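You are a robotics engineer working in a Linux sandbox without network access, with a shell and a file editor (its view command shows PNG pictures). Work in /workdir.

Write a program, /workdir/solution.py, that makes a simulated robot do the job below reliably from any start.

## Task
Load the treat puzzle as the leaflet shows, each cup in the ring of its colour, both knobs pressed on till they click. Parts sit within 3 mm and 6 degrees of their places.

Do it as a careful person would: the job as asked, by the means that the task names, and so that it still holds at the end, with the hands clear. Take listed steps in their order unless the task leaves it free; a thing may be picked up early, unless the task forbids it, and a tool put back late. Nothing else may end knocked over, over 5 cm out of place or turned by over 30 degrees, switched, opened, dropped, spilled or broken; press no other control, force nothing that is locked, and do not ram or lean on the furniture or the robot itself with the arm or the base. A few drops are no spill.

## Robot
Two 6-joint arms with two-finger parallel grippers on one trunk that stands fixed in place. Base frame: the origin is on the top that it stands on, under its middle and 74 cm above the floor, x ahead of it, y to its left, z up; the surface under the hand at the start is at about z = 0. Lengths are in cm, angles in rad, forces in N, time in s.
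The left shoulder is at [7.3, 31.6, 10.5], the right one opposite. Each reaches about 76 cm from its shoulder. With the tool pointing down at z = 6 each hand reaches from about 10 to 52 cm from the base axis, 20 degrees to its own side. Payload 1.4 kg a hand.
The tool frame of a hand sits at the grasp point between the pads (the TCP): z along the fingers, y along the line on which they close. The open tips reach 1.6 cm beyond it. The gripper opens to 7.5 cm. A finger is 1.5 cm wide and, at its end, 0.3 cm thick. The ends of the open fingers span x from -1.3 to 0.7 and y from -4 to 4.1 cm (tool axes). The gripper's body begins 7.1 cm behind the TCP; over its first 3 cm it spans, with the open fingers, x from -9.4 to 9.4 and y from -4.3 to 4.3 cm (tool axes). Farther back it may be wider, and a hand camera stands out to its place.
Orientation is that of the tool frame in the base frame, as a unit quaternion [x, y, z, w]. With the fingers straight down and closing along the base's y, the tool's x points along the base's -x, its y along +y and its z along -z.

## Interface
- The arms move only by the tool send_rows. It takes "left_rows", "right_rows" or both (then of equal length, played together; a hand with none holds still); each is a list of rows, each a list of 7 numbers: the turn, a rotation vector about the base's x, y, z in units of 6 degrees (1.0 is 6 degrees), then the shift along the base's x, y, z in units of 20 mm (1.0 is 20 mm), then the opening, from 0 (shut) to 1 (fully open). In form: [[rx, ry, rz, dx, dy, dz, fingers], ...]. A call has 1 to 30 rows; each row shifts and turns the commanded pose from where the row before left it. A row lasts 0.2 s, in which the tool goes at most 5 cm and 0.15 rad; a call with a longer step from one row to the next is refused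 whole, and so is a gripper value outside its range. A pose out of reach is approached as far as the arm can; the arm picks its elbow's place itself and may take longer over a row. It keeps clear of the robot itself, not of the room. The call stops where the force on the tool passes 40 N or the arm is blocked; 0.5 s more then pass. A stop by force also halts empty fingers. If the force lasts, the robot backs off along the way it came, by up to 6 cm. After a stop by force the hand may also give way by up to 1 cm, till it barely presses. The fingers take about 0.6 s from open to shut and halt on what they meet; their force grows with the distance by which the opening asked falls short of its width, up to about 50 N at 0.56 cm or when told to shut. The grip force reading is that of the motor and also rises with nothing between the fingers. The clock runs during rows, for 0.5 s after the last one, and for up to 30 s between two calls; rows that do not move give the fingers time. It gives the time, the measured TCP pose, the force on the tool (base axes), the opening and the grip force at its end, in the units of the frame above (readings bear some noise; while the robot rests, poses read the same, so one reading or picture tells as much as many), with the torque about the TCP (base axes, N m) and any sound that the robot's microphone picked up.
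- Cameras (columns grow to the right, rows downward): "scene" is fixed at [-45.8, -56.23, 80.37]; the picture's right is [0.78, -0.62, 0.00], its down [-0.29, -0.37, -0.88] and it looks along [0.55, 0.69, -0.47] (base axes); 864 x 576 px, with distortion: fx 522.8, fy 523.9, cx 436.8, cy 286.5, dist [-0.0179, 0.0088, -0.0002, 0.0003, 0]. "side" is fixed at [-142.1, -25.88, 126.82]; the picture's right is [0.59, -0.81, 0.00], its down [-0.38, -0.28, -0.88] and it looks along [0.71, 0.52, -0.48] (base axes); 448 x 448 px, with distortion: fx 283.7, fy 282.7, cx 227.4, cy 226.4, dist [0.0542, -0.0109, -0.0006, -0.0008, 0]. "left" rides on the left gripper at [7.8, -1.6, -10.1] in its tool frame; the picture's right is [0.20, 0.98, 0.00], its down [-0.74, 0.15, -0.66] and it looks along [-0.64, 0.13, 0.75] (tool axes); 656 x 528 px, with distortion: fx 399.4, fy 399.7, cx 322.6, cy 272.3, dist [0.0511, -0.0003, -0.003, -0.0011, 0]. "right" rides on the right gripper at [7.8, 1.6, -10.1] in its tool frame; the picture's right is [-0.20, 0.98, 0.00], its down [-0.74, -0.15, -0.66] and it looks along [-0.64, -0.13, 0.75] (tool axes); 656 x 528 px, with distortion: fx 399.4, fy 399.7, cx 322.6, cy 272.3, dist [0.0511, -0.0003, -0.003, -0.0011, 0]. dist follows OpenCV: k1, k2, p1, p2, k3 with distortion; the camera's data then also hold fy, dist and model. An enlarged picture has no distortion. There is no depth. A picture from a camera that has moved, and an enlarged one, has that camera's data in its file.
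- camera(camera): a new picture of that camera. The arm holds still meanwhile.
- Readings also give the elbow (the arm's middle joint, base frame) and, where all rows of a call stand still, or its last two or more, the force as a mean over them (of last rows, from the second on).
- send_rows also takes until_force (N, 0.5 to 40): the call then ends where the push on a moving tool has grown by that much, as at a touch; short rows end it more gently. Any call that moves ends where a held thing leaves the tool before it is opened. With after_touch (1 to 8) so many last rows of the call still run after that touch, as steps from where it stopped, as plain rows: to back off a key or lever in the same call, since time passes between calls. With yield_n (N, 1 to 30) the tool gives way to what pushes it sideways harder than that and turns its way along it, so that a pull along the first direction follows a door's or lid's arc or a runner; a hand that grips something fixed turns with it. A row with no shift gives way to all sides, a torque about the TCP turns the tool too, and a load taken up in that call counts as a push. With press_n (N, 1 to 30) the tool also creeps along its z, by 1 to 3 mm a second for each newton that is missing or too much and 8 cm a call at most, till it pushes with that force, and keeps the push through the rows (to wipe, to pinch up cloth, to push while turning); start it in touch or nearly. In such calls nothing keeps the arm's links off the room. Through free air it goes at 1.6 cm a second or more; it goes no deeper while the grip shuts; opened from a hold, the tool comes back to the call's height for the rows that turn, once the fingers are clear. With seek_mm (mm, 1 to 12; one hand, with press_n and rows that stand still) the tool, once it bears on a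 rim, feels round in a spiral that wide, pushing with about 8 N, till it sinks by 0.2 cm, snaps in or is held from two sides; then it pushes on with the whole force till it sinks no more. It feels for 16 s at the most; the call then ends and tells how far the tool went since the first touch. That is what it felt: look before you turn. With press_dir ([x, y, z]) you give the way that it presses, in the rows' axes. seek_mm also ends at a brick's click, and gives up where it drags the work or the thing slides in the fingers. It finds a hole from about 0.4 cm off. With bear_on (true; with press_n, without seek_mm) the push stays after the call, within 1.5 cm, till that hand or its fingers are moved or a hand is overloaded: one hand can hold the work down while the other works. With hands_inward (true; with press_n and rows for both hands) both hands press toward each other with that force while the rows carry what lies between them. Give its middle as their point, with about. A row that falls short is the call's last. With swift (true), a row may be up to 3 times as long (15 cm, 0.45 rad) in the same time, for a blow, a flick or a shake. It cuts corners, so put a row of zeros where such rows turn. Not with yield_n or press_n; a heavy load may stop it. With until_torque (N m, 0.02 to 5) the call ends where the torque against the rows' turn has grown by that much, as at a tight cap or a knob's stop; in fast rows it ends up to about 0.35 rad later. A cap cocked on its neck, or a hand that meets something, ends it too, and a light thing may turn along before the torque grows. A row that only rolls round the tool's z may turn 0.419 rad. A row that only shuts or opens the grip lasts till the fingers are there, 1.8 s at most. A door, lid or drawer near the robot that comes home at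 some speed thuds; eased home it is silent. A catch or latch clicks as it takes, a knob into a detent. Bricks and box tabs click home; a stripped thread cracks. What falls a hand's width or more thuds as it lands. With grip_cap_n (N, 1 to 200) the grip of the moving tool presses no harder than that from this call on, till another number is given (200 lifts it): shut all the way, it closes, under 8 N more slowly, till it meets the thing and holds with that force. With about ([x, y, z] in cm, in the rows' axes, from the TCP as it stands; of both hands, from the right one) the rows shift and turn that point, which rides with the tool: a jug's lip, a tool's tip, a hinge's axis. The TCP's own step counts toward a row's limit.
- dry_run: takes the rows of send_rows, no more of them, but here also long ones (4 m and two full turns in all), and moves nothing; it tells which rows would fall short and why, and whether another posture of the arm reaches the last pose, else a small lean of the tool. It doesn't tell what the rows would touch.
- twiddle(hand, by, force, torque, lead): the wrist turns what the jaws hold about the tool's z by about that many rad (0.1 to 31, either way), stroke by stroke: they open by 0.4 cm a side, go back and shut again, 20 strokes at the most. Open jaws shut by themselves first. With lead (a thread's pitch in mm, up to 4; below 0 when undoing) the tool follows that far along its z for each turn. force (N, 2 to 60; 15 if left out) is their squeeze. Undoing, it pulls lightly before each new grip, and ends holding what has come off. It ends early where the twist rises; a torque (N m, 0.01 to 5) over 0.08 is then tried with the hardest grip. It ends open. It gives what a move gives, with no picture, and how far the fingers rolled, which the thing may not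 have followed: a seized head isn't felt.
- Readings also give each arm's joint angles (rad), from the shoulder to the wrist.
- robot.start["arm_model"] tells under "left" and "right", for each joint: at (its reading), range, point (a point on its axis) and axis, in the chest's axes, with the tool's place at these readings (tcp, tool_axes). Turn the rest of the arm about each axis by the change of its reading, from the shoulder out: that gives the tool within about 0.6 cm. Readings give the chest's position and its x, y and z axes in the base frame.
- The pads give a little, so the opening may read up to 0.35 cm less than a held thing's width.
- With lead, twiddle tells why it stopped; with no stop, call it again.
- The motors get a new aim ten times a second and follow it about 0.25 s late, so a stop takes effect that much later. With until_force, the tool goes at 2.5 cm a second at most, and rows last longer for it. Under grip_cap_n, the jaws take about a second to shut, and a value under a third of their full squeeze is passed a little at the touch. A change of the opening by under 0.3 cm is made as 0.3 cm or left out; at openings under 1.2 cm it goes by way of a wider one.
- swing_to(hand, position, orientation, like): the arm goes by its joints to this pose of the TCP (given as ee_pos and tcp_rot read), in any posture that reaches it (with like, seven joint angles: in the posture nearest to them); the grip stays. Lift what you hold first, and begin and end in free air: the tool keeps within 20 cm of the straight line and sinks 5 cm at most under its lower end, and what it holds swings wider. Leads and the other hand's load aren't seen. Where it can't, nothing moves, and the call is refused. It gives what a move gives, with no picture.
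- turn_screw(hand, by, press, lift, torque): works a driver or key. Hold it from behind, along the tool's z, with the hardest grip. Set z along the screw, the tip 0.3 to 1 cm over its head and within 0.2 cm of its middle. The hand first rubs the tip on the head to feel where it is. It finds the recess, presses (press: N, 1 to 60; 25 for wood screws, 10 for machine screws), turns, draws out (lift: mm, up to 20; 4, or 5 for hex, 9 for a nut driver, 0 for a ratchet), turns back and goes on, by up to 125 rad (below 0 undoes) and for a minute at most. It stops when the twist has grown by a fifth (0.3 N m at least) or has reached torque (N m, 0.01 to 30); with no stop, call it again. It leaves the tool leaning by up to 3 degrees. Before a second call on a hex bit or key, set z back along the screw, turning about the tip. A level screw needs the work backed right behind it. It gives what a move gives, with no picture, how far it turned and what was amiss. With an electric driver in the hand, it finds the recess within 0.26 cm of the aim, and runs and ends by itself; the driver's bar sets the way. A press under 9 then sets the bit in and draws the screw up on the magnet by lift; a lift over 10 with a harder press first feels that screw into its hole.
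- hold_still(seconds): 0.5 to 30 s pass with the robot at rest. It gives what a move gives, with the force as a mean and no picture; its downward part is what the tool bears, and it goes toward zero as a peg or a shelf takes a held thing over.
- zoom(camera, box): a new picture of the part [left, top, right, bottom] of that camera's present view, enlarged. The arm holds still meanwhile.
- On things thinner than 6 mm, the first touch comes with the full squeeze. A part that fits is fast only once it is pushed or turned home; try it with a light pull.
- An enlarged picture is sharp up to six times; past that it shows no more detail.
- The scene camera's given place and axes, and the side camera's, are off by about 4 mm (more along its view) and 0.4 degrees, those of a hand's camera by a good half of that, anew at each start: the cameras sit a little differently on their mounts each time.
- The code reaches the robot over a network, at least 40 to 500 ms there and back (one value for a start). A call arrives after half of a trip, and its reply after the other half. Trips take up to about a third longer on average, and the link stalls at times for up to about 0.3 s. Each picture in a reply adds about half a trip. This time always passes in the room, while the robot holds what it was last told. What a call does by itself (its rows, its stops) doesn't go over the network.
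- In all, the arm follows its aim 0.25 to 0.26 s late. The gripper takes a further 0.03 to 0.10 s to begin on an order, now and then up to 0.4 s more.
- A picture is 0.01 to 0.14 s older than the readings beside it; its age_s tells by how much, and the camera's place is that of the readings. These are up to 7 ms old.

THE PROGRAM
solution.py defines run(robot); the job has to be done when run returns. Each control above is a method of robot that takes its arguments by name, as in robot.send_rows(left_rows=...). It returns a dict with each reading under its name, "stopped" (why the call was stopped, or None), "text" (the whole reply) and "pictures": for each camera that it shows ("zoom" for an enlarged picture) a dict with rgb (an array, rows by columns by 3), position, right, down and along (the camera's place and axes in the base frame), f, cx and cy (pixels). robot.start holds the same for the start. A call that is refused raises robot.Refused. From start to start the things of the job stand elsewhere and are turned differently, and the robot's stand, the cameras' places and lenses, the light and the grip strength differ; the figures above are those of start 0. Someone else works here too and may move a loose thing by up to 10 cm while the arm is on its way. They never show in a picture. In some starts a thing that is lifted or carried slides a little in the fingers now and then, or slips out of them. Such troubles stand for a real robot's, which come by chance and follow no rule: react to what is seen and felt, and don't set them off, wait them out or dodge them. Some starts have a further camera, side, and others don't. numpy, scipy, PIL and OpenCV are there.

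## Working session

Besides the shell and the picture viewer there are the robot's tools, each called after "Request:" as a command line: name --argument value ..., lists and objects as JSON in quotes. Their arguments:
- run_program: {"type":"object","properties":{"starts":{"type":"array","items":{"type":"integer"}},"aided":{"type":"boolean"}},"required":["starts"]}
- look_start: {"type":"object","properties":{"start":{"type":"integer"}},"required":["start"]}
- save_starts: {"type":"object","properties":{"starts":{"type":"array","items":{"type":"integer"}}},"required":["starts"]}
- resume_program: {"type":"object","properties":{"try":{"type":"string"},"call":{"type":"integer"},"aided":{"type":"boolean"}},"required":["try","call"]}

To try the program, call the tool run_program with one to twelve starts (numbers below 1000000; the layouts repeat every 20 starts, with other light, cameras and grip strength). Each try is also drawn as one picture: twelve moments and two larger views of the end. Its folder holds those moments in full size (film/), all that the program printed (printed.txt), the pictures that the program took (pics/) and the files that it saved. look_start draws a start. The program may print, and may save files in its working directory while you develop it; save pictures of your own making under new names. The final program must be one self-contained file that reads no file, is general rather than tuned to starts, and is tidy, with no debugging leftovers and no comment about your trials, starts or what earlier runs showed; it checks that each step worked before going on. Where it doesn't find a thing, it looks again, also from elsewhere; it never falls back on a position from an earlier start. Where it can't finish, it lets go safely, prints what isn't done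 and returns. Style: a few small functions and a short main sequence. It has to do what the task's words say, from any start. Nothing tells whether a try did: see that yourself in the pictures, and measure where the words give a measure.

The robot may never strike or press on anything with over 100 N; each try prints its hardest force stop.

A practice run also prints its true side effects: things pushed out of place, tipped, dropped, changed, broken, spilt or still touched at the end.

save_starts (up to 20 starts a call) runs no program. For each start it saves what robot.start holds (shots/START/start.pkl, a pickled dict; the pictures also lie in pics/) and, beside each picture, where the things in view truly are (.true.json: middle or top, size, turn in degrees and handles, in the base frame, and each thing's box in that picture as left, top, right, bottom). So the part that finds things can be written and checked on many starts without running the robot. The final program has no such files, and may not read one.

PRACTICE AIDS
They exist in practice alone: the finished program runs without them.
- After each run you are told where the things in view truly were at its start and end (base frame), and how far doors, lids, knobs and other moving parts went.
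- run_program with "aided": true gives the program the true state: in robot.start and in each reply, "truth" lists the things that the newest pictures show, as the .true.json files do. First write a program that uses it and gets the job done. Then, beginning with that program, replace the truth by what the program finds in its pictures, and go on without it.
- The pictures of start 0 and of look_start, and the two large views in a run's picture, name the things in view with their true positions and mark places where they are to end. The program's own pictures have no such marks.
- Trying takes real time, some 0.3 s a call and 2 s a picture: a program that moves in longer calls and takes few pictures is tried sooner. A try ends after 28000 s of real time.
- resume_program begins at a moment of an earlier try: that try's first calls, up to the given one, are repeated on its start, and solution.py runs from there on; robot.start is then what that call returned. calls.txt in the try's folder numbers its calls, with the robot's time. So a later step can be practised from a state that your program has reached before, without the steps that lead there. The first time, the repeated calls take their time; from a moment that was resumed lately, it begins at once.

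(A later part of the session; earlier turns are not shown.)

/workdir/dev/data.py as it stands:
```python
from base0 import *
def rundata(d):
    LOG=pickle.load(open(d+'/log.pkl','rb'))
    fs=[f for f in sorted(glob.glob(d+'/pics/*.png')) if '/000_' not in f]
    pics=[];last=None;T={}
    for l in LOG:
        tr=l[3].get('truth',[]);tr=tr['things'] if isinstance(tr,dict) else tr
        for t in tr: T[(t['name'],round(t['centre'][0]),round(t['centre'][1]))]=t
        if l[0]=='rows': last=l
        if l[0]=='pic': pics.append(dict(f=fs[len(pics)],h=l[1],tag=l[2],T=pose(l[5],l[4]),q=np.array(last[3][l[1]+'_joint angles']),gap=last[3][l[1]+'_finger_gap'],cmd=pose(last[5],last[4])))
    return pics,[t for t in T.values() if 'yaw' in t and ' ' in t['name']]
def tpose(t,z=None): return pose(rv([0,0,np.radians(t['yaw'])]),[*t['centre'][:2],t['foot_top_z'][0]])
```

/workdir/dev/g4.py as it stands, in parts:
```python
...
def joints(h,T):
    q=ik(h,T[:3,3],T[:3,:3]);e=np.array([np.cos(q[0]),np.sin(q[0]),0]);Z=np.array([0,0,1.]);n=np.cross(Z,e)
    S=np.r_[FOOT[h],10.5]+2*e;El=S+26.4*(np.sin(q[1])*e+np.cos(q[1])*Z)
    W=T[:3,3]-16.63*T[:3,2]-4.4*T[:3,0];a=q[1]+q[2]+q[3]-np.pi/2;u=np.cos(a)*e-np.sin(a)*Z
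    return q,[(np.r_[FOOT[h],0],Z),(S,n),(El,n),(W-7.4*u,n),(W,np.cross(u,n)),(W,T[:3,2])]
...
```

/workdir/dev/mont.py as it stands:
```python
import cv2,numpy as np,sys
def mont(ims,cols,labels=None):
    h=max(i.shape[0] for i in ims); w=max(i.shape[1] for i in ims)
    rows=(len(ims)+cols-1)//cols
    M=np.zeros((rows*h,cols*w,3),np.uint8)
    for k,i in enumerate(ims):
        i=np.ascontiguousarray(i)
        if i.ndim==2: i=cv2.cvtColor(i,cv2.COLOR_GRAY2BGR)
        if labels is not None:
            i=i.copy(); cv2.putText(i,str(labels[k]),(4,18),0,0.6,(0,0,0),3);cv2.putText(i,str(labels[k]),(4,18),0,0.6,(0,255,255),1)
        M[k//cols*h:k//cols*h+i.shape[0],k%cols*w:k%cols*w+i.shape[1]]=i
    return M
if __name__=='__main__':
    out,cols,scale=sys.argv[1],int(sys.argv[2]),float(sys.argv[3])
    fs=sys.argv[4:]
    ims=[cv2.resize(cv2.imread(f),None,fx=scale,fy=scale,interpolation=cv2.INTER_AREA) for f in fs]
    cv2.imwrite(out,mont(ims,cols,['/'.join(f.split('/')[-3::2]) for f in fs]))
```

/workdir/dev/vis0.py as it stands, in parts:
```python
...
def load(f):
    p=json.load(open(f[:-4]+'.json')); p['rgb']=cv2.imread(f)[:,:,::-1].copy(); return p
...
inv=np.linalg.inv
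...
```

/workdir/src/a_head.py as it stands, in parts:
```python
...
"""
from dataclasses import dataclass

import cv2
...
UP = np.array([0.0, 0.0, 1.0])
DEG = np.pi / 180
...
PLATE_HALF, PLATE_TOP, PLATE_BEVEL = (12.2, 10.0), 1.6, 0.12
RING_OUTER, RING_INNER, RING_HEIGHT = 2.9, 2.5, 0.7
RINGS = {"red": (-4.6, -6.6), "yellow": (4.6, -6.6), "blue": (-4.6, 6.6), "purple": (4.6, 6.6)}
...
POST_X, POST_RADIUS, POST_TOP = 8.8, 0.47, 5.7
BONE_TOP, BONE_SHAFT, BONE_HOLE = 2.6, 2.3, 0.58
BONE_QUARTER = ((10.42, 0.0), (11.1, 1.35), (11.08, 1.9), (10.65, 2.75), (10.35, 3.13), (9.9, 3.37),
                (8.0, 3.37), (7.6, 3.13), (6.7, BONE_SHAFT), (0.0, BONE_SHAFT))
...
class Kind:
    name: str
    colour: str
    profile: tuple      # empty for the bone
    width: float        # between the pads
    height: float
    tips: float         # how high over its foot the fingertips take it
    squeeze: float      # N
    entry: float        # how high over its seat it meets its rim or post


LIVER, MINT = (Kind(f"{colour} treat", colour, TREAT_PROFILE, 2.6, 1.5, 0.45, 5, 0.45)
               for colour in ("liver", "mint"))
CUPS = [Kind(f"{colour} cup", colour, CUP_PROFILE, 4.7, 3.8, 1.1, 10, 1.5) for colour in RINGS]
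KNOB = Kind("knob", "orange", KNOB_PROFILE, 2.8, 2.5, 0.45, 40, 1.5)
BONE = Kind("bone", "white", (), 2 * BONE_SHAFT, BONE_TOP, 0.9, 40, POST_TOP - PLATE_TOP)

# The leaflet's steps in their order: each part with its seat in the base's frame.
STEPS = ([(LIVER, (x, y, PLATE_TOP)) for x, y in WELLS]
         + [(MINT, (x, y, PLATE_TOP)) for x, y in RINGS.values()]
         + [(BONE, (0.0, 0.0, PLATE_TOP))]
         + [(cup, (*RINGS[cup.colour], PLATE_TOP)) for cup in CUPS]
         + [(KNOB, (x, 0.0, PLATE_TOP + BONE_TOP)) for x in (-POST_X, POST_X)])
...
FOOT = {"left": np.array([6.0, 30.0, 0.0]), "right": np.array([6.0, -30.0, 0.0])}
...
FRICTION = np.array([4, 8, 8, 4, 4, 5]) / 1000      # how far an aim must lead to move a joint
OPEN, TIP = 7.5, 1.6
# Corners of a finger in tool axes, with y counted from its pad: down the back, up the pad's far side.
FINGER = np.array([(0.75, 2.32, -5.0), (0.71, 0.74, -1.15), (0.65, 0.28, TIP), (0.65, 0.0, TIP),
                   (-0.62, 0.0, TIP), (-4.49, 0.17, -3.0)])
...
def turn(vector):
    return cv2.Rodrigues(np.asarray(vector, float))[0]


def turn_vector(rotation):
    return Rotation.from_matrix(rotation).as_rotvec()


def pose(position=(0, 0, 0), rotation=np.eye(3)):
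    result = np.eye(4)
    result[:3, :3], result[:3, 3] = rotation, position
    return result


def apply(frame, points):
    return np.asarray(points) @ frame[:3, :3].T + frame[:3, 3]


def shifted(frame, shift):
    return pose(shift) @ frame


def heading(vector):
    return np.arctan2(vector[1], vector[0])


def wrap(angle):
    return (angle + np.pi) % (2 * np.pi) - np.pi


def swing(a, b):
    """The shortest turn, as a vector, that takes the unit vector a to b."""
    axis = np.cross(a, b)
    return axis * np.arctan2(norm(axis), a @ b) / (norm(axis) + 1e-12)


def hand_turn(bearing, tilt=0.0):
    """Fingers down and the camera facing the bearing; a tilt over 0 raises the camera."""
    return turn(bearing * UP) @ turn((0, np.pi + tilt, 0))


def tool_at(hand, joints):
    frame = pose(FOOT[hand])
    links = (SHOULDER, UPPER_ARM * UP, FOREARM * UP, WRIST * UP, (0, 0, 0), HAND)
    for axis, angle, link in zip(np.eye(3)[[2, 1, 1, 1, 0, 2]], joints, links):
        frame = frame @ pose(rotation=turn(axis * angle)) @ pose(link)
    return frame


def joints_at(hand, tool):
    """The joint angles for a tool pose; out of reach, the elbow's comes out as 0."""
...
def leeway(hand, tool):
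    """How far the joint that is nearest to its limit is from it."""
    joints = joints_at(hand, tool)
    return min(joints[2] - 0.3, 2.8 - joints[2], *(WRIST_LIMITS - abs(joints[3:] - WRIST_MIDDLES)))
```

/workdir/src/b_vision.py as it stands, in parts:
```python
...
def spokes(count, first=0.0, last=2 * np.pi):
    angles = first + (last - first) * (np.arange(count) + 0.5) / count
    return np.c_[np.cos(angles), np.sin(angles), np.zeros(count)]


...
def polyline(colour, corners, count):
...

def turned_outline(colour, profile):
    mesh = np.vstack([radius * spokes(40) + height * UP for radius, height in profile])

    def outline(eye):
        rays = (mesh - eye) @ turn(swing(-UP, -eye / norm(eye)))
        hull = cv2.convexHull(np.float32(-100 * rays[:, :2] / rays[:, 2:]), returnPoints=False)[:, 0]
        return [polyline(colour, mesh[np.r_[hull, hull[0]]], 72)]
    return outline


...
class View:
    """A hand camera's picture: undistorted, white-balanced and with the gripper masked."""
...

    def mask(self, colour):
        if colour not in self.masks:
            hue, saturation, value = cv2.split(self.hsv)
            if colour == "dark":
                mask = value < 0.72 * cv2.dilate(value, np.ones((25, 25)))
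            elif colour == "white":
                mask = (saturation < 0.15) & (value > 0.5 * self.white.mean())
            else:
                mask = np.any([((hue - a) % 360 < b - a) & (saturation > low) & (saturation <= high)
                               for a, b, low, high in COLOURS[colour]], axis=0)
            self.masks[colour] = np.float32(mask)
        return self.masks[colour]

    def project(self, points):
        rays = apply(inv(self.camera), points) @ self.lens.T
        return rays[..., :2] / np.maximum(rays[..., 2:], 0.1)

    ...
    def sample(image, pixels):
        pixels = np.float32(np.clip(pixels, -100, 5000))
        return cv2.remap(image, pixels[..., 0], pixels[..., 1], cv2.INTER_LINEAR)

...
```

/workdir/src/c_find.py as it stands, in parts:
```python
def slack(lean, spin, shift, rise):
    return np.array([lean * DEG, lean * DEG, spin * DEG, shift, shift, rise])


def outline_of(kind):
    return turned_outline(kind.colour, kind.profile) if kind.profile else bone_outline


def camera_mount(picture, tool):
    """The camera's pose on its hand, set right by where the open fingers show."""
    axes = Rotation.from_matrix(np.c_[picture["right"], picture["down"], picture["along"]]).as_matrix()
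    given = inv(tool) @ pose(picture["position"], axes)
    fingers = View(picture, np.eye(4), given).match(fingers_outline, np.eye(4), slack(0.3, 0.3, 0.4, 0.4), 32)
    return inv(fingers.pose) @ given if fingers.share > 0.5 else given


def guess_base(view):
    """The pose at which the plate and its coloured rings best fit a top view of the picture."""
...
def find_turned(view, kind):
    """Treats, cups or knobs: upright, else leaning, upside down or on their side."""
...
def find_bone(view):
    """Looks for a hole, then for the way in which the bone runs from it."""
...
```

View /workdir/v/det13.png

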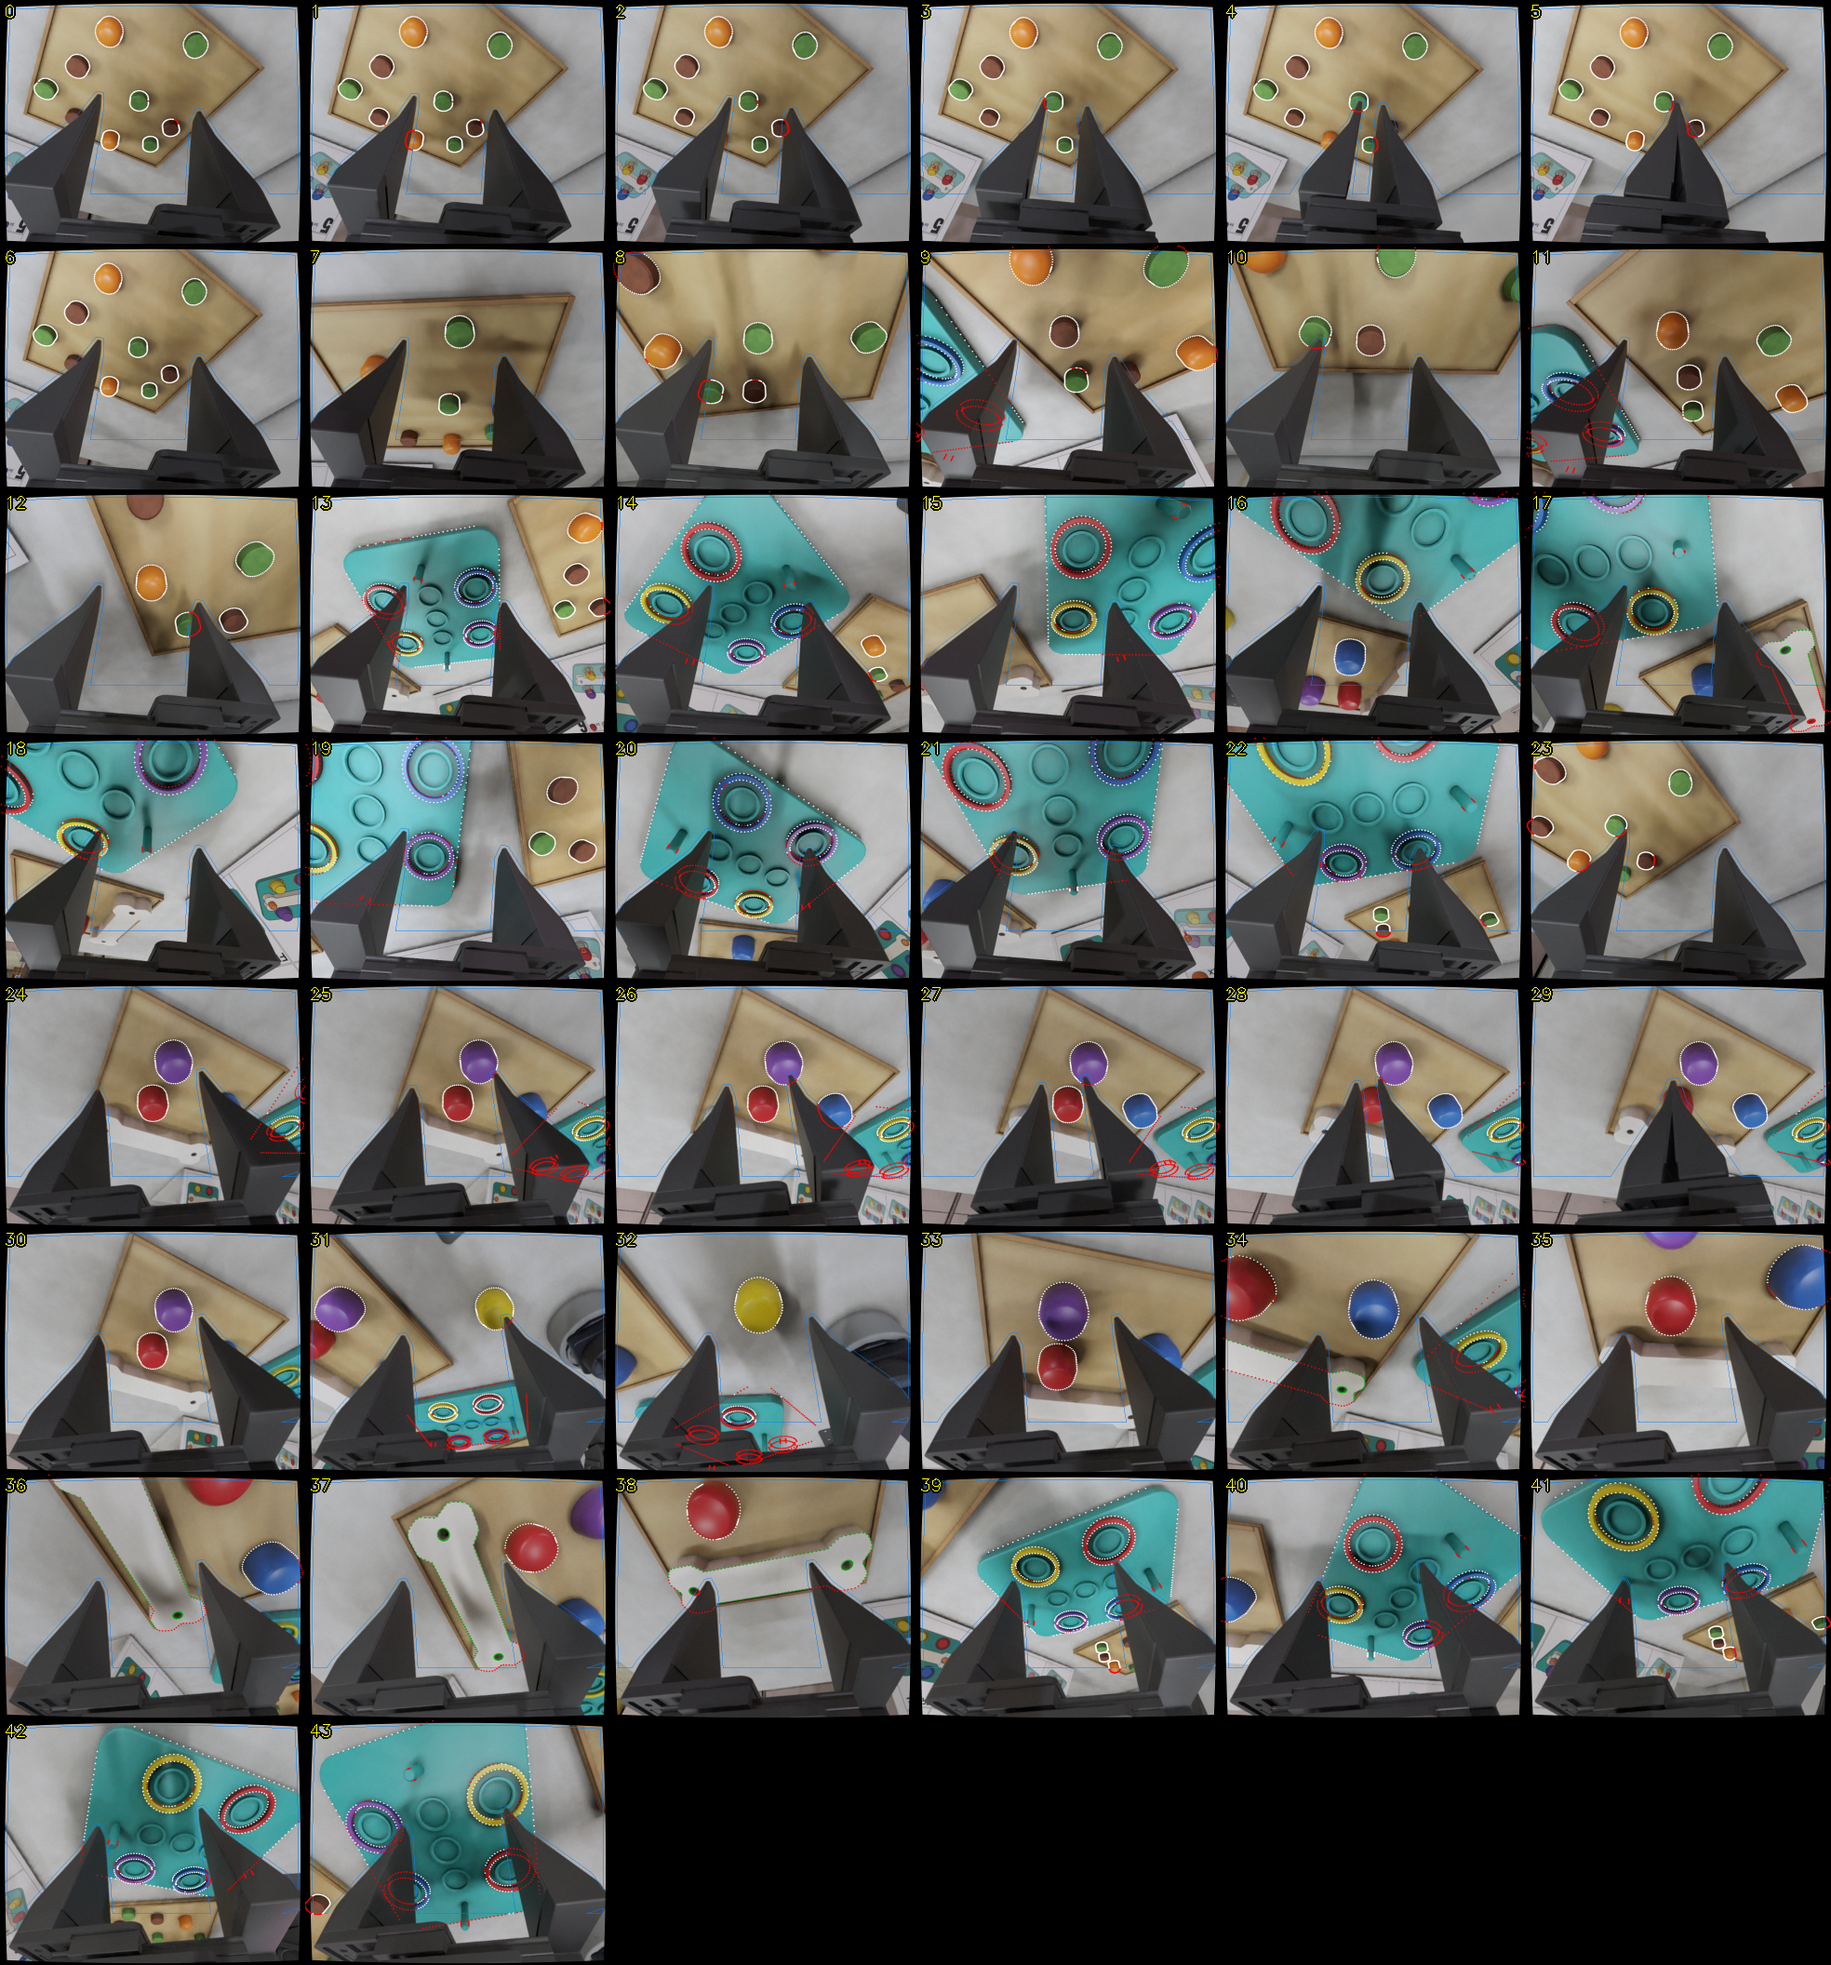

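```bash
cd /workdir && cat > src/d_arm.py <<'E'
# ---------------------------------------------------------------- an arm

class Setback(Exception):
    """A step did not work; it may be tried again."""


def lifted(tool):
    return shifted(tool, max(CARRY_HEIGHT - tool[2, 3], 0) * UP)


class Arm:
    """Moves one arm. Poses are true ones: the readings' lean and sag are taken out."""

    def __init__(self, robot, hand):
        self.robot, self.hand = robot, hand
        self.error, self.sightings = np.zeros(3), 0     # lean along and across the arm, and sag
        self.lags = np.array([-FRICTION, FRICTION])     # how far each joint trails its aim, either way
        self.play = np.zeros(6)                         # where each aim stands between these lags
        self.opening, self.held, self.clicked = OPEN, None, False
        self.read(robot.start)
        self.aim = self.reading
        self.mount = camera_mount(robot.start["pictures"][hand], self.reading)

    def read(self, reply):
        rotation = Rotation.from_quat(reply[f"{self.hand}_tcp_rot"]).as_matrix()
        self.reading = pose(reply[f"{self.hand}_ee_pos"], rotation)
        self.gap, self.posture = reply[f"{self.hand}_finger_gap"], reply[f"{self.hand}_joint angles"]
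        self.force = np.array(reply[f"{self.hand}_wrist_force"])
        self.clicked |= "click" in reply["text"]

    def corrected(self, frame, sign=1):
        lean = turn(heading(frame[:3, 3] - FOOT[self.hand]) * UP) @ (*self.error[:2], 0)
        return pose(frame[:3, 3] + sign * self.error[2] * UP, turn(sign * lean) @ frame[:3, :3])

    @property
    def tool(self):
        return self.corrected(self.reading)

    def learn_level(self, base):
        """The base lies level on the table, so the way it seems to lie shows the readings' error."""
        place = self.tool[:3, 3]
        lean = turn(-heading(place - FOOT[self.hand]) * UP) @ swing(base[:3, 2], UP)
        self.sightings += 1
        self.error += np.r_[lean[:2], apply(inv(base), place)[2] - place[2]] / min(self.sightings, 4)

    def look(self):
        picture = self.robot.camera(camera=self.hand)["pictures"][self.hand]
        keep(self)  #DEV
        return View(picture, self.tool, self.mount, self.gap)

    def rows(self, aims):
        rows = [[*turn_between(a, b) / (6 * DEG), *(b - a)[:3, 3] / 2, self.opening / OPEN]
                for a, b in zip([self.aim, *aims], aims)]
        return {f"{self.hand}_rows": np.array(rows).tolist()}

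    def send(self, aims, **options):
        limit = (self.lags[1] - self.lags[0]) / 2
        for change in np.diff([joints_at(self.hand, aim) for aim in (self.aim, *aims)], axis=0):
            self.play = np.clip(self.play + change, -limit, limit)
        for first in range(0, len(aims), 30):
            batch = aims[first:first + 30]
            reply = self.robot.send_rows(**self.rows(batch), **options)
            self.read(reply)
            self.aim = batch[-1]
            if reply["stopped"]:
                raise Setback(reply["stopped"])

    def regain_aim(self):
        """Rows are relative; after a stop only a swing to where the arm is makes its aim known again."""
        self.aim = self.reading
        with suppress(self.robot.Refused):
            self.read(self.robot.swing_to(
                hand=self.hand, position=self.aim[:3, 3].tolist(), like=list(self.posture),
                orientation=Rotation.from_matrix(self.aim[:3, :3]).as_quat().tolist()))

    def path(self, stops, pace):
        """Aims along lines that bend round the arm's foot, the hand turning the way its wrist allows."""
        aims, foot = [self.aim], FOOT[self.hand][:2]
        for stop in stops:
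            a, b = aims[-1], self.corrected(stop, -1)
            change = joints_at(self.hand, b) - joints_at(self.hand, a)
            spin = change[0] - change[5]
            rest = turn_vector(a[:3, :3].T @ turn(-spin * UP) @ b[:3, :3])
            radius = min(norm(a[:2, 3] - foot), norm(b[:2, 3] - foot), 28)
            count = int(max(norm((b - a)[:3, 3]) / 2.5, (abs(spin) + norm(rest)) / 0.14) / pace) + 1
            for k in np.arange(1, count + 1) / count:
                place = a[:3, 3] + k * (b - a)[:3, 3]
                place[:2] = foot + (place[:2] - foot) * max(1, radius / norm(place[:2] - foot))
                aims.append(pose(place, turn(k * spin * UP) @ a[:3, :3] @ turn(k * rest)))
        return aims[1:]

    def can_pass(self, *stops):
        aims = self.path((lifted(self.tool), *stops), 5)[-30:]
        return "fall short" not in self.robot.dry_run(**self.rows(aims))["text"]

    def move(self, *stops, pace=1.0):
        self.send(self.path(stops, pace))
        if norm((self.aim - self.reading)[:3, 3]) > 2.5:
            raise Setback("the arm fell short")

    def travel(self, goal):
        self.move(lifted(self.tool), lifted(self.tool), lifted(goal))

    def nudge(self, shift, twist):
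        """Makes a small move, with the aim going further by what the joints' friction takes."""
        now, aim = joints_at(self.hand, self.reading), joints_at(self.hand, self.aim)
        limit, lead = (self.lags[1] - self.lags[0]) / 2, shift

        def led(share):
            return pose(self.aim[:3, 3] + share * lead, turn(share * twist) @ self.aim[:3, :3])

        for _ in range(30):
            push = self.play + joints_at(self.hand, led(1)) - aim
            miss = shift - (tool_at(self.hand, now + push - np.clip(push, -limit, limit)) - self.reading)[:3, 3]
            if norm(miss * (1, 1, 0.3)) < 0.015:
                break
            lead = lead + 0.7 * miss
        count = 2 + int(norm(lead) / 0.3 + norm(twist) / 0.04)
        self.send([led(np.sin(np.pi / 2 * k / count)) for k in range(1, count + 1)])
        then = joints_at(self.hand, self.reading)
        lags = np.clip(joints_at(self.hand, self.aim) - then, -3 * FRICTION, 3 * FRICTION)
        self.lags += 0.1 * (lags - self.lags) * (np.outer((-1, 1), then - now) > 0.003)

    def settle(self, goal, within=0.07, tries=5):
        """Brings the fingertips to a nearby pose as exactly as asked."""
        goal = self.corrected(goal, -1)
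        for _ in range(tries):
            twist = turn_between(self.reading, goal)
            twist *= norm(twist) > 0.015
            shift = apply(goal, TIP * UP) - self.reading[:3, 3] - TIP * turn(twist) @ self.reading[:3, 2]
            if norm(shift * (1, 1, 0.4)) < within and not twist.any():
                return
            self.nudge(shift * (0.8 if norm(shift) < 0.2 else 1), twist)

    def lower(self, goal, step=0.3):
        """Goes straight down to the goal in short steps, or till something bears the hand."""
        free, stalls = self.aim, 0
        while (height := (self.tool - goal)[2, 3]) > 0.08:
            self.settle(shifted(goal, max(height - step, 0) * UP), within=0, tries=1)
            say("   lower", 10 * (self.tool - goal)[:3, 3], self.force)  #DEV
            if height - (self.tool - goal)[2, 3] > 0.3 * min(step, height):
                free, stalls = self.aim, 0
            elif (stalls := stalls + 1) == 3:
                return self.send([free] * 2)

    def open(self, opening):
        self.opening, self.held = min(opening, OPEN), None
        self.send([self.aim] * 2)

    def shut(self, squeeze):
        self.opening = 0.0
        self.send([self.aim] * 3, grip_cap_n=squeeze)


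E
cat > src/e_table.py <<'E'
# ---------------------------------------------------------------- what lies where

@dataclass(eq=False)
class Thing:
    kind: Kind
    pose: np.ndarray

    @property
    def middle(self):
        return apply(self.pose, self.kind.height / 2 * UP)

    def points(self):
        return apply(self.pose, mesh_of(self.kind))

    def pillars(self):
        """Upright cylinders (x, y, radius, top) that together cover it."""
        discs = [(0, 0, self.kind.width / 2)]
        if self.kind is BONE:
            discs = ([(x, 0, BONE_SHAFT) for x in range(-8, 9, 2)]
                     + [(x, y, 1.8) for x in (-9.3, 9.3) for y in (-1.6, 1.6)])
        top = self.points()[:, 2].max()
        return [(*apply(self.pose, (x, y, self.kind.height / 2))[:2], radius, top) for x, y, radius in discs]


class Table:
    """What the cameras have shown so far."""

    def __init__(self):
        self.base, self.done = None, 0      # the base's pose, and how many steps are done
        self.loose, self.vacated = [], []   # parts still to fit, and level spots where parts stood
        self.unseen, self.rounds = [], 0    # the places that the present round of searching has left

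    def fitted(self, base):
        return [Thing(kind, base @ pose(seat)) for kind, seat in STEPS[:self.done]]

    def of_kind(self, kind):
        return [thing for thing in self.loose if thing.kind is kind]

    def on_base(self, place, margin=0.0):
        return self.base is not None and (abs(apply(inv(self.base), place)[:2]) - PLATE_HALF).max() < margin

    def match_base(self, view, guess, slack, reach):
        return view.without(self.fitted(guess)).match(base_outline, guess, slack, reach)

    def note_base(self, arm, view):
        """The base's pose as this picture shows it, or None."""
        if np.sum(view.mask("teal") * view.clear) < 3000:
            return None
        guesses = [(guess_base(view), 110)] + [(self.base, 70)] * (self.base is not None)
        matches = [(self.match_base(view, guess, slack(3, 3, 1, 1), 45), least) for guess, least in guesses]
        say("   base", [(m.hits, round(m.share, 2)) for m, _ in matches])  #DEV
        matches = [match for match, least in matches if match.hits > least and match.share > 0.55]
        if not matches:
            return None
        best = max(matches, key=lambda match: match.hits)
        if best.hits > 180 or (best.hits > 110 and not arm.sightings):
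            arm.learn_level(best.pose)
        base = view.correct(arm.tool) @ best.pose
        self.base = pose((*base[:2, 3], 0), turn(heading(base[:, 0]) * UP))
        return base

    def note(self, arm, view):
        """Takes in all that a picture shows, and gives the base's pose in it."""
        base, seen = self.note_base(arm, view), []
        fitted = self.fitted(base) if base is not None else []
        matches = [(match, kind) for kind in KINDS for match in find(view, kind)]
        for match, kind in sorted(matches, key=lambda pair: -pair[0].share):
            thing = Thing(kind, match.pose)
            if (-1.5 < thing.middle[2] < 7.5 and norm(thing.middle - view.camera[:3, 3]) < 40
                    and not (base is None and self.on_base(thing.middle, 1))
                    and all(norm(thing.middle - other.middle) > 1.2 for other in seen)
                    and all(apart(thing.middle, other.middle) > 2 for other in fitted if other.kind is kind)):
                seen.append(thing)

        def outdated(old):
            return (any(new.kind is old.kind and (old.kind in (BONE, *CUPS) or apart(new.middle, old.middle) < 2.5)
                        for new in seen)
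                    or old.kind is not BONE and view.shows(old.middle))

        self.loose = [old for old in self.loose if not outdated(old)] + seen
        self.unseen = [place for place in self.unseen if not view.shows(place)]
        say("   seen", arm.hand, " ".join(f"{t.kind.name[:4]}{t.pose[:3, 3].round(1)}" + (f"L{t.pose[2, 2]:.2f}" * int(t.pose[2, 2] < .99)) for t in seen))  #DEV
        return base

    def pillars(self, but=None):
        """All that the hand could run into, as upright cylinders (x, y, radius, top)."""
        rim = np.array([(1, 1, 0), (-1, 1, 0), (-1, -1, 0), (1, -1, 0), (1, 1, 0)]) * (np.r_[PLATE_HALF, 0] - 2)
        discs = [(place, 2, PLATE_TOP) for place in polyline("", rim, 40)[1]]
        discs += [((x, 0, 0), POST_RADIUS, POST_TOP) for x in (-POST_X, POST_X)]
        discs += [(place, 0.2, PLATE_TOP + RING_HEIGHT) for x, y in RINGS.values()
                  for place in (x, y, 0) + (RING_OUTER - 0.2) * spokes(16)]
        return np.array([(*apply(self.base, place)[:2], radius, top) for place, radius, top in discs]
                        + [pillar for thing in self.loose + self.fitted(self.base) if thing is not but
                           for pillar in thing.pillars()])


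E
cat > src/f_plan.py <<'E'
# ---------------------------------------------------------------- choosing a grip

@cache
def gripper_points(opening):
    """Points all over the fingers and the underside of the gripper's body, in tool axes."""
    points = [(x, y, -7.1) for x in np.linspace(-9.4, 9.4, 15) for y in np.linspace(-4.3, 4.3, 7)]
    for z in np.linspace(-6, TIP, 12):
        edge, thickness = -0.62 - 0.88 * (TIP - z), np.interp(z, FINGER[:3, 2], FINGER[:3, 1])
        points += [(edge + k * (0.7 - edge), side * (opening / 2 + k * thickness), z)
                   for k in np.linspace(0, 1, 6) for side in (-1, 1)]
    return np.array(points)


def clearance(points, pillars):
    aside = norm(points[:, None, :2] - pillars[:, :2], axis=2) - pillars[:, 2]
    return np.maximum(aside, points[:, None, 2] - pillars[:, 3]).min()


def awkwardness(hand, tool, kind, pillars):
    """How near a pose comes to the joints' limits, to other things and to unknown ground beyond them."""
    room = min(leeway(hand, tool), leeway(hand, shifted(lifted(tool), UP)))
    points = apply(tool, gripper_points(kind.opening))
    if room < 0.04 or points[:, 2].min() < -1.5:
        return np.inf
    beyond = (points[:, 0] - 0.6 * points[:, 2]).max() - max(pillars[:, 0].max(), tool[0, 3], WORK_FRONT)
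    return (10 * max(1.2 - clearance(points, pillars), 0) ** 2 + 4 * max(0.25 - room, 0)
            + 0.3 * max(beyond - 1, 0) + 0.15 * abs(joints_at(hand, tool)[5]))


def grips(kind):
    """The ways to hold a part, as (cost, the tool's pose in the part's frame)."""
    for tilt in np.array([0, -8, -16, -24, 8, 16]) * DEG:
        for offset in (-2, 0, -4.5) if kind is BONE else (0,):
            pads = (offset, 0, kind.tips + 0.45 + 0.55 * abs(tilt))
            yield 8 * tilt ** 2, pose(pads, hand_turn(0, tilt)) @ pose((0.45 - TIP) * UP)


def stances(hand, kind, grip, frame, pillars, facing=None):
    """The tool's poses for that grip on a part at that frame, as (cost, pose), the best first."""
    options = []
    for spin in range(0, 360, 180 if kind is BONE else 15):
        tool = frame @ pose(rotation=turn(spin * DEG * UP)) @ grip
        cost = awkwardness(hand, tool, kind, pillars)
        if facing is not None:
            cost += 0.04 * (facing - frame[:3, 3]) @ tool[:3, 0]
        if cost < np.inf:
            options.append((cost, tool))
    return sorted(options, key=lambda option: option[0])


def carries(table, hands, thing, goal):
    """The ways to take a thing to a goal, as (cost, hand, grip, stances there, stances at the goal)."""
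    options, pillars = [], table.pillars(but=thing)
    for hand in hands:
        for cost, grip in grips(thing.kind):
            takes = stances(hand, thing.kind, grip, thing.pose, pillars)
            puts = takes and stances(hand, thing.kind, grip, goal, pillars, table.base[:3, 3])
            if puts:
                options.append((cost + takes[0][0] + puts[0][0], hand, grip, takes, puts))
    return sorted(options, key=lambda option: option[0])


E
python3 - <<'E'
s=open('/workdir/src/a_head.py').read()
s=s.replace("from dataclasses import dataclass\n","from contextlib import suppress\nfrom copy import copy\nfrom dataclasses import dataclass\nfrom functools import cache\n")
s=s.replace("""    entry: float        # how high over its seat it meets its rim or post

""","""    entry: float        # how high over its seat it meets its rim or post

    @property
    def opening(self):
        return self.width + 1.4

""")
s=s.replace("2.6, 1.5, 0.45, 5, 0.45)","2.6, 1.5, 0.55, 5, 0.45)").replace("4.7, 3.8, 1.1, 10, 1.5)","4.7, 3.8, 1.1, 10, RING_HEIGHT)").replace("2.8, 2.5, 0.45, 40, 1.5)","2.8, 2.5, 0.55, 40, 1.5)")
s=s.replace("POST_TOP - PLATE_TOP)\n","POST_TOP - PLATE_TOP)\nKINDS = (LIVER, MINT, BONE, *CUPS, KNOB)\n")
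s=s.replace("OPEN, TIP = 7.5, 1.6\n","OPEN, TIP = 7.5, 1.6\nCARRY_HEIGHT, LOOKOUT_HEIGHT, WORK_FRONT = 10.3, 12.5, 37.0\n")
s=s.replace("""def pose(position""","""def turn_between(a, b):
    return turn_vector(b[:3, :3] @ a[:3, :3].T)


def pose(position""")
s=s.replace("""def wrap(angle):
    return (angle + np.pi) % (2 * np.pi) - np.pi
""","""def apart(a, b):
    return norm((a - b)[:2])
""")
open('/workdir/src/a_head.py','w').write(s)
s=open('/workdir/src/b_vision.py').read()
s=s.replace('''def turned_outline(colour, profile):
    mesh = np.vstack([radius * spokes(40) + height * UP for radius, height in profile])
''','''@cache
def mesh_of(kind):
    if kind is BONE:
        return np.array([(a * x, b * y, z) for x, y in BONE_QUARTER
                         for a in (-1, 1) for b in (-1, 1) for z in (0, BONE_TOP)])
    return np.vstack([radius * spokes(40) + height * UP for radius, height in kind.profile])


def turned_outline(kind):
    mesh = mesh_of(kind)
''').replace("polyline(colour, mesh[np.r_","polyline(kind.colour, mesh[np.r_")
s=s.replace('''    def mask(self, colour):
''','''    def correct(self, tool):
        """Takes a better pose of the hand, and gives the change."""
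        change = tool @ inv(self.tool)
        self.tool, self.camera = tool, change @ self.camera
        return change

    def without(self, things):
        """The same view with what these things hide left out."""
        view = copy(self)
        view.clear = self.clear.copy()
        for thing in things:
            if apply(inv(self.camera), thing.points())[:, 2].min() > 1:
                hull = cv2.convexHull(np.int32(self.project(thing.points())))
                cv2.polylines(cv2.fillConvexPoly(view.clear, hull, 0), [hull], True, 0, 7)
        return view

    def shows(self, place):
        around = self.project(place + np.vstack([2 * spokes(8), [UP]]))
        return norm(place - self.camera[:3, 3]) < 33 and self.sample(self.clear, around[None]).min() > 0.5

    def mask(self, colour):
''')
open('/workdir/src/b_vision.py','w').write(s)
s=open('/workdir/src/c_find.py').read()
s=s.replace("turned_outline(kind.colour, kind.profile) if kind.profile else bone_outline","bone_outline if kind is BONE else turned_outline(kind)")
s+='''def find(view, kind):
    return find_bone(view) if kind is BONE else find_turned(view, kind)


'''
open('/workdir/src/c_find.py','w').write(s)
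E
cat > dev/S.py <<'E'
import glob as _g
exec(''.join(open(f).read() for f in sorted(_g.glob('/workdir/src/[a-y]_*.py'))))
QUIET=[True]
def say(*a):
    if not QUIET[0]: print(*a)
def keep(*a): pass
E
cd dev && cat > t3.py <<'E'
from util import *
import time
def layout(s):
    T={}
    for c in ['scene','left','right','side']:
        for t in json.load(open(f'../shots/{s}/pics/000_{c}.true.json'))['things']: T[(t['name'],tuple(t['centre']))]=t
    tb=Table();cups=list(CUPS);np.random.default_rng(s).shuffle(cups)
    for (n,_),t in T.items():
        if n=='puzzle base': tb.base=tpose(t)
        k={'liver treat':LIVER,'mint treat':MINT,'lock knob':KNOB,'bone cover':BONE}.get(n) or (cups.pop() if n=='hiding cup' else None)
        if k: tb.loose.append(Thing(k,tpose(t)))
    return tb
if __name__=='__main__':
  for s in range(20):
    tb=layout(s);o='';t0=time.time()
    for k,seat in STEPS:
        th=tb.of_kind(k)
        if th:
            c=carries(tb,FOOT,th[0],tb.base@pose(seat));tb.loose.remove(th[0])
            o+=k.name[:2]+':'+(f"{c[0][1][0]}{c[0][0]:.1f}"+(f"t{np.degrees(np.arcsin(-c[0][2][0,2])):.0f}" if abs(c[0][2][0,2])>.01 else '') if c else 'NONE')+' '
        tb.done+=1
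    print(s,o,f'{time.time()-t0:.0f}s')
E
python3 t3.py
```

```text
0 li:l0.2 li:l0.2 li:l0.1t-8 mi:l9.9t8 mi:l9.6 mi:l10.3t-24 mi:l9.8t8 bo:r2.5t-24 re:l5.8t-8 ye:r7.5t-24 bl:r6.4t-24 pu:r5.7t-16 kn:l4.9t8 kn:l4.1  3s
1 li:l0.3 li:l0.7t-8 li:l-0.1 mi:l9.9t8 mi:l9.8t-24 mi:l10.1t8 mi:l9.8t8 bo:r1.9t16 re:l5.9t-16 ye:l5.7t-16 bl:r5.8t-16 pu:r5.6t-8 kn:l4.2 kn:l4.1  3s
2 li:l0.0 li:l0.1 li:l0.3 mi:l9.8t-24 mi:l9.8 mi:l10.1t-24 mi:l10.2 bo:r1.0t-8 re:r6.2t-16 ye:r5.7t-8 bl:l6.0t-16 pu:r5.8t-8 kn:l4.0 kn:l4.2  3s
3 li:l0.1t-8 li:l0.2t-8 li:l0.4 mi:l9.8t-24 mi:l10.0t-24 mi:l10.0t8 mi:l10.1t8 bo:r1.9t-24 re:l5.8t-16 ye:r5.8t-16 bl:l6.0t-16 pu:l6.3t-16 kn:l4.1 kn:l4.3  3s
4 li:l0.3t-8 li:l0.3t-8 li:l0.2t-8 mi:l10.3t8 mi:l10.1t-24 mi:l9.7 mi:l9.6 bo:r3.2t-24 re:l6.3t-16 ye:NONE bl:r5.8t-16 pu:l6.2t-16 kn:l4.3 kn:l4.1  3s
5 li:l0.0 li:l0.2 li:l0.6t-8 mi:l9.8t8 mi:l10.1t8 mi:l9.6 bo:r1.8t-24 re:r5.6t-8 ye:r6.0t-16 bl:r6.6t-24 pu:l5.7t-8 kn:l4.0 kn:l4.6  3s
6 li:l0.1 li:l0.1 li:l0.2t-8 mi:l9.8t-24 mi:l9.9t-24 mi:l10.0t8 mi:l9.9t8 bo:l1.4t-16 re:l5.6t-8 ye:l5.8t-16 bl:l6.0t-8 pu:l6.1t-8 kn:l4.4 kn:l4.1  3s
7 li:l0.2 li:l0.2t-8 li:l0.4 mi:l9.8t8 mi:l10.2t8 mi:l9.6 mi:l9.8t8 bo:r7.2t-24 re:r5.7t-16 ye:r6.3t-24 bl:l5.7t-16 pu:l5.9t-16 kn:l4.0 kn:l4.3  3s
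8 li:l0.1t-8 li:l0.3t-8 li:l0.4t-8 mi:l9.8t8 mi:l10.3t-24 mi:l9.6 mi:l10.0t-24 bo:r1.3t-16 re:r5.6t-8 ye:r5.9t-16 bl:l6.1t-16 kn:l4.0  2s
9 li:l0.3t-8 li:l0.3 li:l-0.0 mi:l9.8t8 mi:l9.6 mi:l10.0t8 mi:l9.9 bo:r1.3t8 re:l5.9t-16 ye:l5.9t-16 bl:r5.8t-8 pu:r5.6t-8 kn:l4.2 kn:l4.1  3s
10 li:l0.1t-8 li:l0.2 li:l0.3 mi:l10.0t8 mi:l10.4t-24 mi:l9.6 mi:l9.8t8 bo:r1.2t-16 re:r5.6t-8 ye:r6.0t-16 bl:r6.2t-16 pu:l5.9t-16 kn:l4.0 kn:l4.4  3s
11 li:l0.8t-16 li:l0.2 li:l-0.0 mi:l10.1t8 mi:l9.8t8 mi:l9.8t8 mi:l9.8 bo:r1.3t-16 re:r5.9t-16 ye:l6.0t-16 bl:r5.8t-16 pu:r6.5t-24 kn:l4.2 kn:l4.6t-8  3s
12 li:l0.1t-8 li:l0.4t-8 li:l0.6t-8 mi:l9.8t-24 mi:l9.8t8 mi:l9.9t8 mi:l10.4t-24 bo:r0.9t-8 re:r6.1t-16 bl:l6.3t-16 pu:r5.9t-16 kn:l4.1 kn:l4.8  2s
13 li:l0.0t-8 li:l0.2t-8 li:l0.4t-8 mi:l9.8t8 mi:l10.2t8 mi:l9.6 mi:l9.9 bo:r6.4t16 re:r5.6t-8 ye:r5.6t-8 bl:l5.8t-16 pu:r7.1t-24 kn:l4.4 kn:l4.5  3s
14 li:l0.6t-8 li:l0.2t-8 li:l0.1t-8 mi:l10.1t-24 mi:l9.9t-24 mi:l9.9t8 mi:l9.9 bo:l1.5t-16 re:l6.0t-8 ye:l5.7t-8 bl:l6.1t-16 pu:l5.8t-8 kn:l4.8t8 kn:l4.4  3s
15 li:l-0.0 li:l0.5t-8 li:l0.7 mi:l10.0t8 mi:l10.0t8 mi:l9.7 mi:l9.9t-24 bo:r1.0t-8 re:r5.6t-8 ye:r5.8t-8 bl:l5.8t-16 pu:r6.7t-24 kn:l4.1 kn:l4.2  3s
16 li:l0.8t-16 li:l0.3t-8 mi:l9.9t8 mi:l9.8t-24 mi:l10.3t-24 bo:r0.7t-8 re:r6.4t-16 ye:r6.1t-16 bl:r5.7t-8 pu:r5.6t-8 kn:l5.4t8 kn:l4.2  2s
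17 li:l0.3t-8 li:l0.2t-8 li:l0.4 mi:l9.8t8 mi:l10.2 mi:l9.7 mi:l9.8t8 bo:r1.9t16 re:r5.7t-16 ye:r6.3t-24 bl:l5.8t-16 pu:l5.9t-16 kn:l4.5 kn:l4.3  3s
18 li:l0.1t-8 li:l0.2t-8 li:l0.8t-8 mi:l9.8t-24 mi:l9.9t8 mi:l10.1t-24 mi:l10.4t-24 bo:r0.9t-16 re:l5.7t-16 ye:r5.6t-8 bl:r6.8t-24 pu:r6.0t-16 kn:l4.3  2s
19 li:l0.1t-8 li:l0.2t-8 li:l0.5t-8 mi:l9.8t-24 mi:l9.8t8 mi:l9.8t8 mi:l10.3t8 bo:r1.9t-24 re:r6.6t-24 ye:r5.7t-16 bl:l6.2t-16 pu:r6.6t-24 kn:l4.0 kn:l4.5  3s
```

```bash
cd /workdir && python3 - <<'E'
def sub(f,a,b):
    s=open(f).read();assert a in s,(f,a);open(f,'w').write(s.replace(a,b))
sub('src/e_table.py',"""[(place, 0.2, PLATE_TOP + RING_HEIGHT) for x, y in RINGS.values()
                  for place in (x, y, 0) + (RING_OUTER - 0.2) * spokes(16)]""","""[((x, y, 0), RING_OUTER, PLATE_TOP + RING_HEIGHT) for x, y in RINGS.values()]""")
sub('src/f_plan.py',"points[:, None, 2] - pillars[:, 3]).min()","2 * (points[:, None, 2] - pillars[:, 3])).min()")
sub('src/f_plan.py',"""    options = []
    for spin""","""    options, pillars = [], pillars[norm(pillars[:, :2] - frame[:2, 3], axis=1) > 1]
    for spin""")
sub('src/a_head.py',"min(joints[2] - 0.3, ","min((joints[2] - 0.3) / 2, ")
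E
cat > dev/ed.py <<'E'
def sub(f,a,b):
    f='/workdir/'+f;s=open(f).read();assert s.count(a)==1,(f,s.count(a),a);open(f,'w').write(s.replace(a,b))
E
cd dev; python3 t3.py | sed 's/li:[^ ]* //g'
```

```text
0 mi:l0.2t-8 mi:l-0.2 mi:l0.7t8 mi:l0.1 bo:r2.5t-24 re:l0.1t-8 ye:NONE bl:r1.5t-24 pu:r0.3t-8 kn:l0.7t-8 kn:l-0.1  2s
1 mi:l0.3t-8 mi:l0.1t-8 mi:l0.2 mi:l0.0 bo:r1.9t16 re:l0.6t-16 ye:l0.5t-16 bl:r0.4t-8 pu:r-0.1t-8 kn:l0.1 kn:l-0.0  2s
2 mi:l0.0t-8 mi:l0.0 mi:l0.7t-8 mi:l0.3 bo:r1.0t-8 re:r1.1t-16 ye:r0.0t-8 bl:l0.7t-8 pu:r0.4t-8 kn:l-0.1 kn:l0.1  2s
3 mi:l0.0 mi:l0.6t-8 mi:l0.5t-8 mi:l0.4 bo:r2.4t-24 re:l0.9t-16 ye:r0.4t-16 bl:l0.8t-16 pu:l1.2t-16 kn:l-0.1 kn:l0.1  2s
4 mi:l0.8t-8 mi:l0.4 mi:l-0.1 mi:l-0.2 bo:r2.5t-24 re:l0.9t-16 ye:NONE bl:l0.5t-16 pu:l1.1t-16 kn:l0.2 kn:l-0.0  2s
5 mi:l0.3t-8 mi:l0.5 mi:l-0.2 bo:r2.0t-16 re:r-0.0t-8 ye:l0.5t-8 bl:r1.9t-24 pu:l0.0t-8 kn:l-0.1 kn:l0.4  2s
6 mi:l0.1 mi:l0.1t-8 mi:l0.3 mi:l0.4 bo:l1.5t-16 re:l-0.1t-8 ye:l0.6t-16 bl:l0.4t-8 pu:l0.4t-8 kn:l0.2t-8 kn:l0.0  2s
7 mi:l0.3t-8 mi:l0.3 mi:l-0.2 mi:l0.3t-8 bo:r8.2t-24 re:l0.3t-8 ye:r1.4t-24 bl:l0.8t-16 pu:l0.6t-16 kn:l-0.1 kn:l0.2  2s
8 mi:l0.3t-8 mi:l0.8 mi:l-0.2 mi:l0.2t-8 bo:r1.3t-16 re:r-0.1t-8 ye:r0.4t-8 bl:l1.1t-16 kn:l-0.1  2s
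9 mi:l0.2t-8 mi:l-0.1 mi:l0.3 mi:l0.1 bo:r1.3t8 re:l0.2t-8 ye:l0.8t-16 bl:r0.0t-8 pu:r-0.1t-8 kn:l0.1 kn:l0.0  2s
10 mi:l0.4t-8 mi:l0.7t-8 mi:l-0.2 mi:l0.2 bo:r1.3t-16 re:r-0.1t-8 ye:r0.8t-16 bl:r1.3t-16 pu:l0.9t-16 kn:l-0.1 kn:l0.2  2s
11 mi:l0.6t-8 mi:l0.3t-8 mi:l0.1 mi:l-0.0 bo:r1.5t-16 re:r0.9 ye:l0.8t-16 bl:r0.2t-8 pu:r1.7t-24 kn:l0.1 kn:l0.3t-8  2s
12 mi:l0.0t-8 mi:l0.2 mi:l0.4 mi:l1.0t8 bo:r1.2t-8 re:r0.6t-16 bl:l1.4t-16 pu:r0.7 kn:l-0.0 kn:l0.7  2s
13 mi:l0.2t-8 mi:l0.4 mi:l-0.1 mi:l0.1 bo:r4.9t16 re:r-0.1t-8 ye:r-0.1t-8 bl:l0.2t-8 pu:r2.4t-24 kn:l0.3t-8 kn:l0.4  2s
14 mi:l1.2t8 mi:l0.5t-8 mi:l0.3 mi:l0.1 bo:l1.6t-16 re:l0.2t-8 ye:l0.2 bl:l0.7t-16 pu:l0.2 kn:l0.6t-8 kn:l0.2  2s
15 mi:l0.4t-8 mi:l0.3 mi:l-0.1 mi:l0.2 bo:r1.0t-8 re:r-0.1t-8 ye:r0.1t-8 bl:l0.4t-16 pu:r1.9t-24 kn:l0.0 kn:l0.1  2s
16 mi:l0.4t-8 mi:l0.1t-8 mi:l1.2t8 bo:r0.7t-8 re:r1.2t-16 ye:r0.8t-8 bl:r-0.0t-8 pu:r-0.2 kn:l1.2t8 kn:l0.0  2s
17 mi:l0.0 mi:l0.3 mi:l-0.1 mi:l0.3t-8 bo:r1.9t16 re:r0.3t-16 ye:r1.3t-24 bl:l0.4t-16 pu:l0.7t-16 kn:l0.3t-8 kn:l0.2  2s
18 mi:l0.1t-8 mi:l0.2t-8 mi:l0.6t-8 mi:l1.2t8 bo:r0.9t-16 re:l0.6t-16 ye:r-0.1t-8 bl:r2.3t-24 pu:r0.8t-16 kn:l0.1  2s
19 mi:l0.0t-8 mi:l0.1 mi:l0.4 mi:l0.6 bo:r2.1t-24 re:r2.1t-24 ye:r0.4t-16 bl:l1.4t-16 pu:r2.1t-24 kn:l-0.1 kn:l0.4  2s
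```

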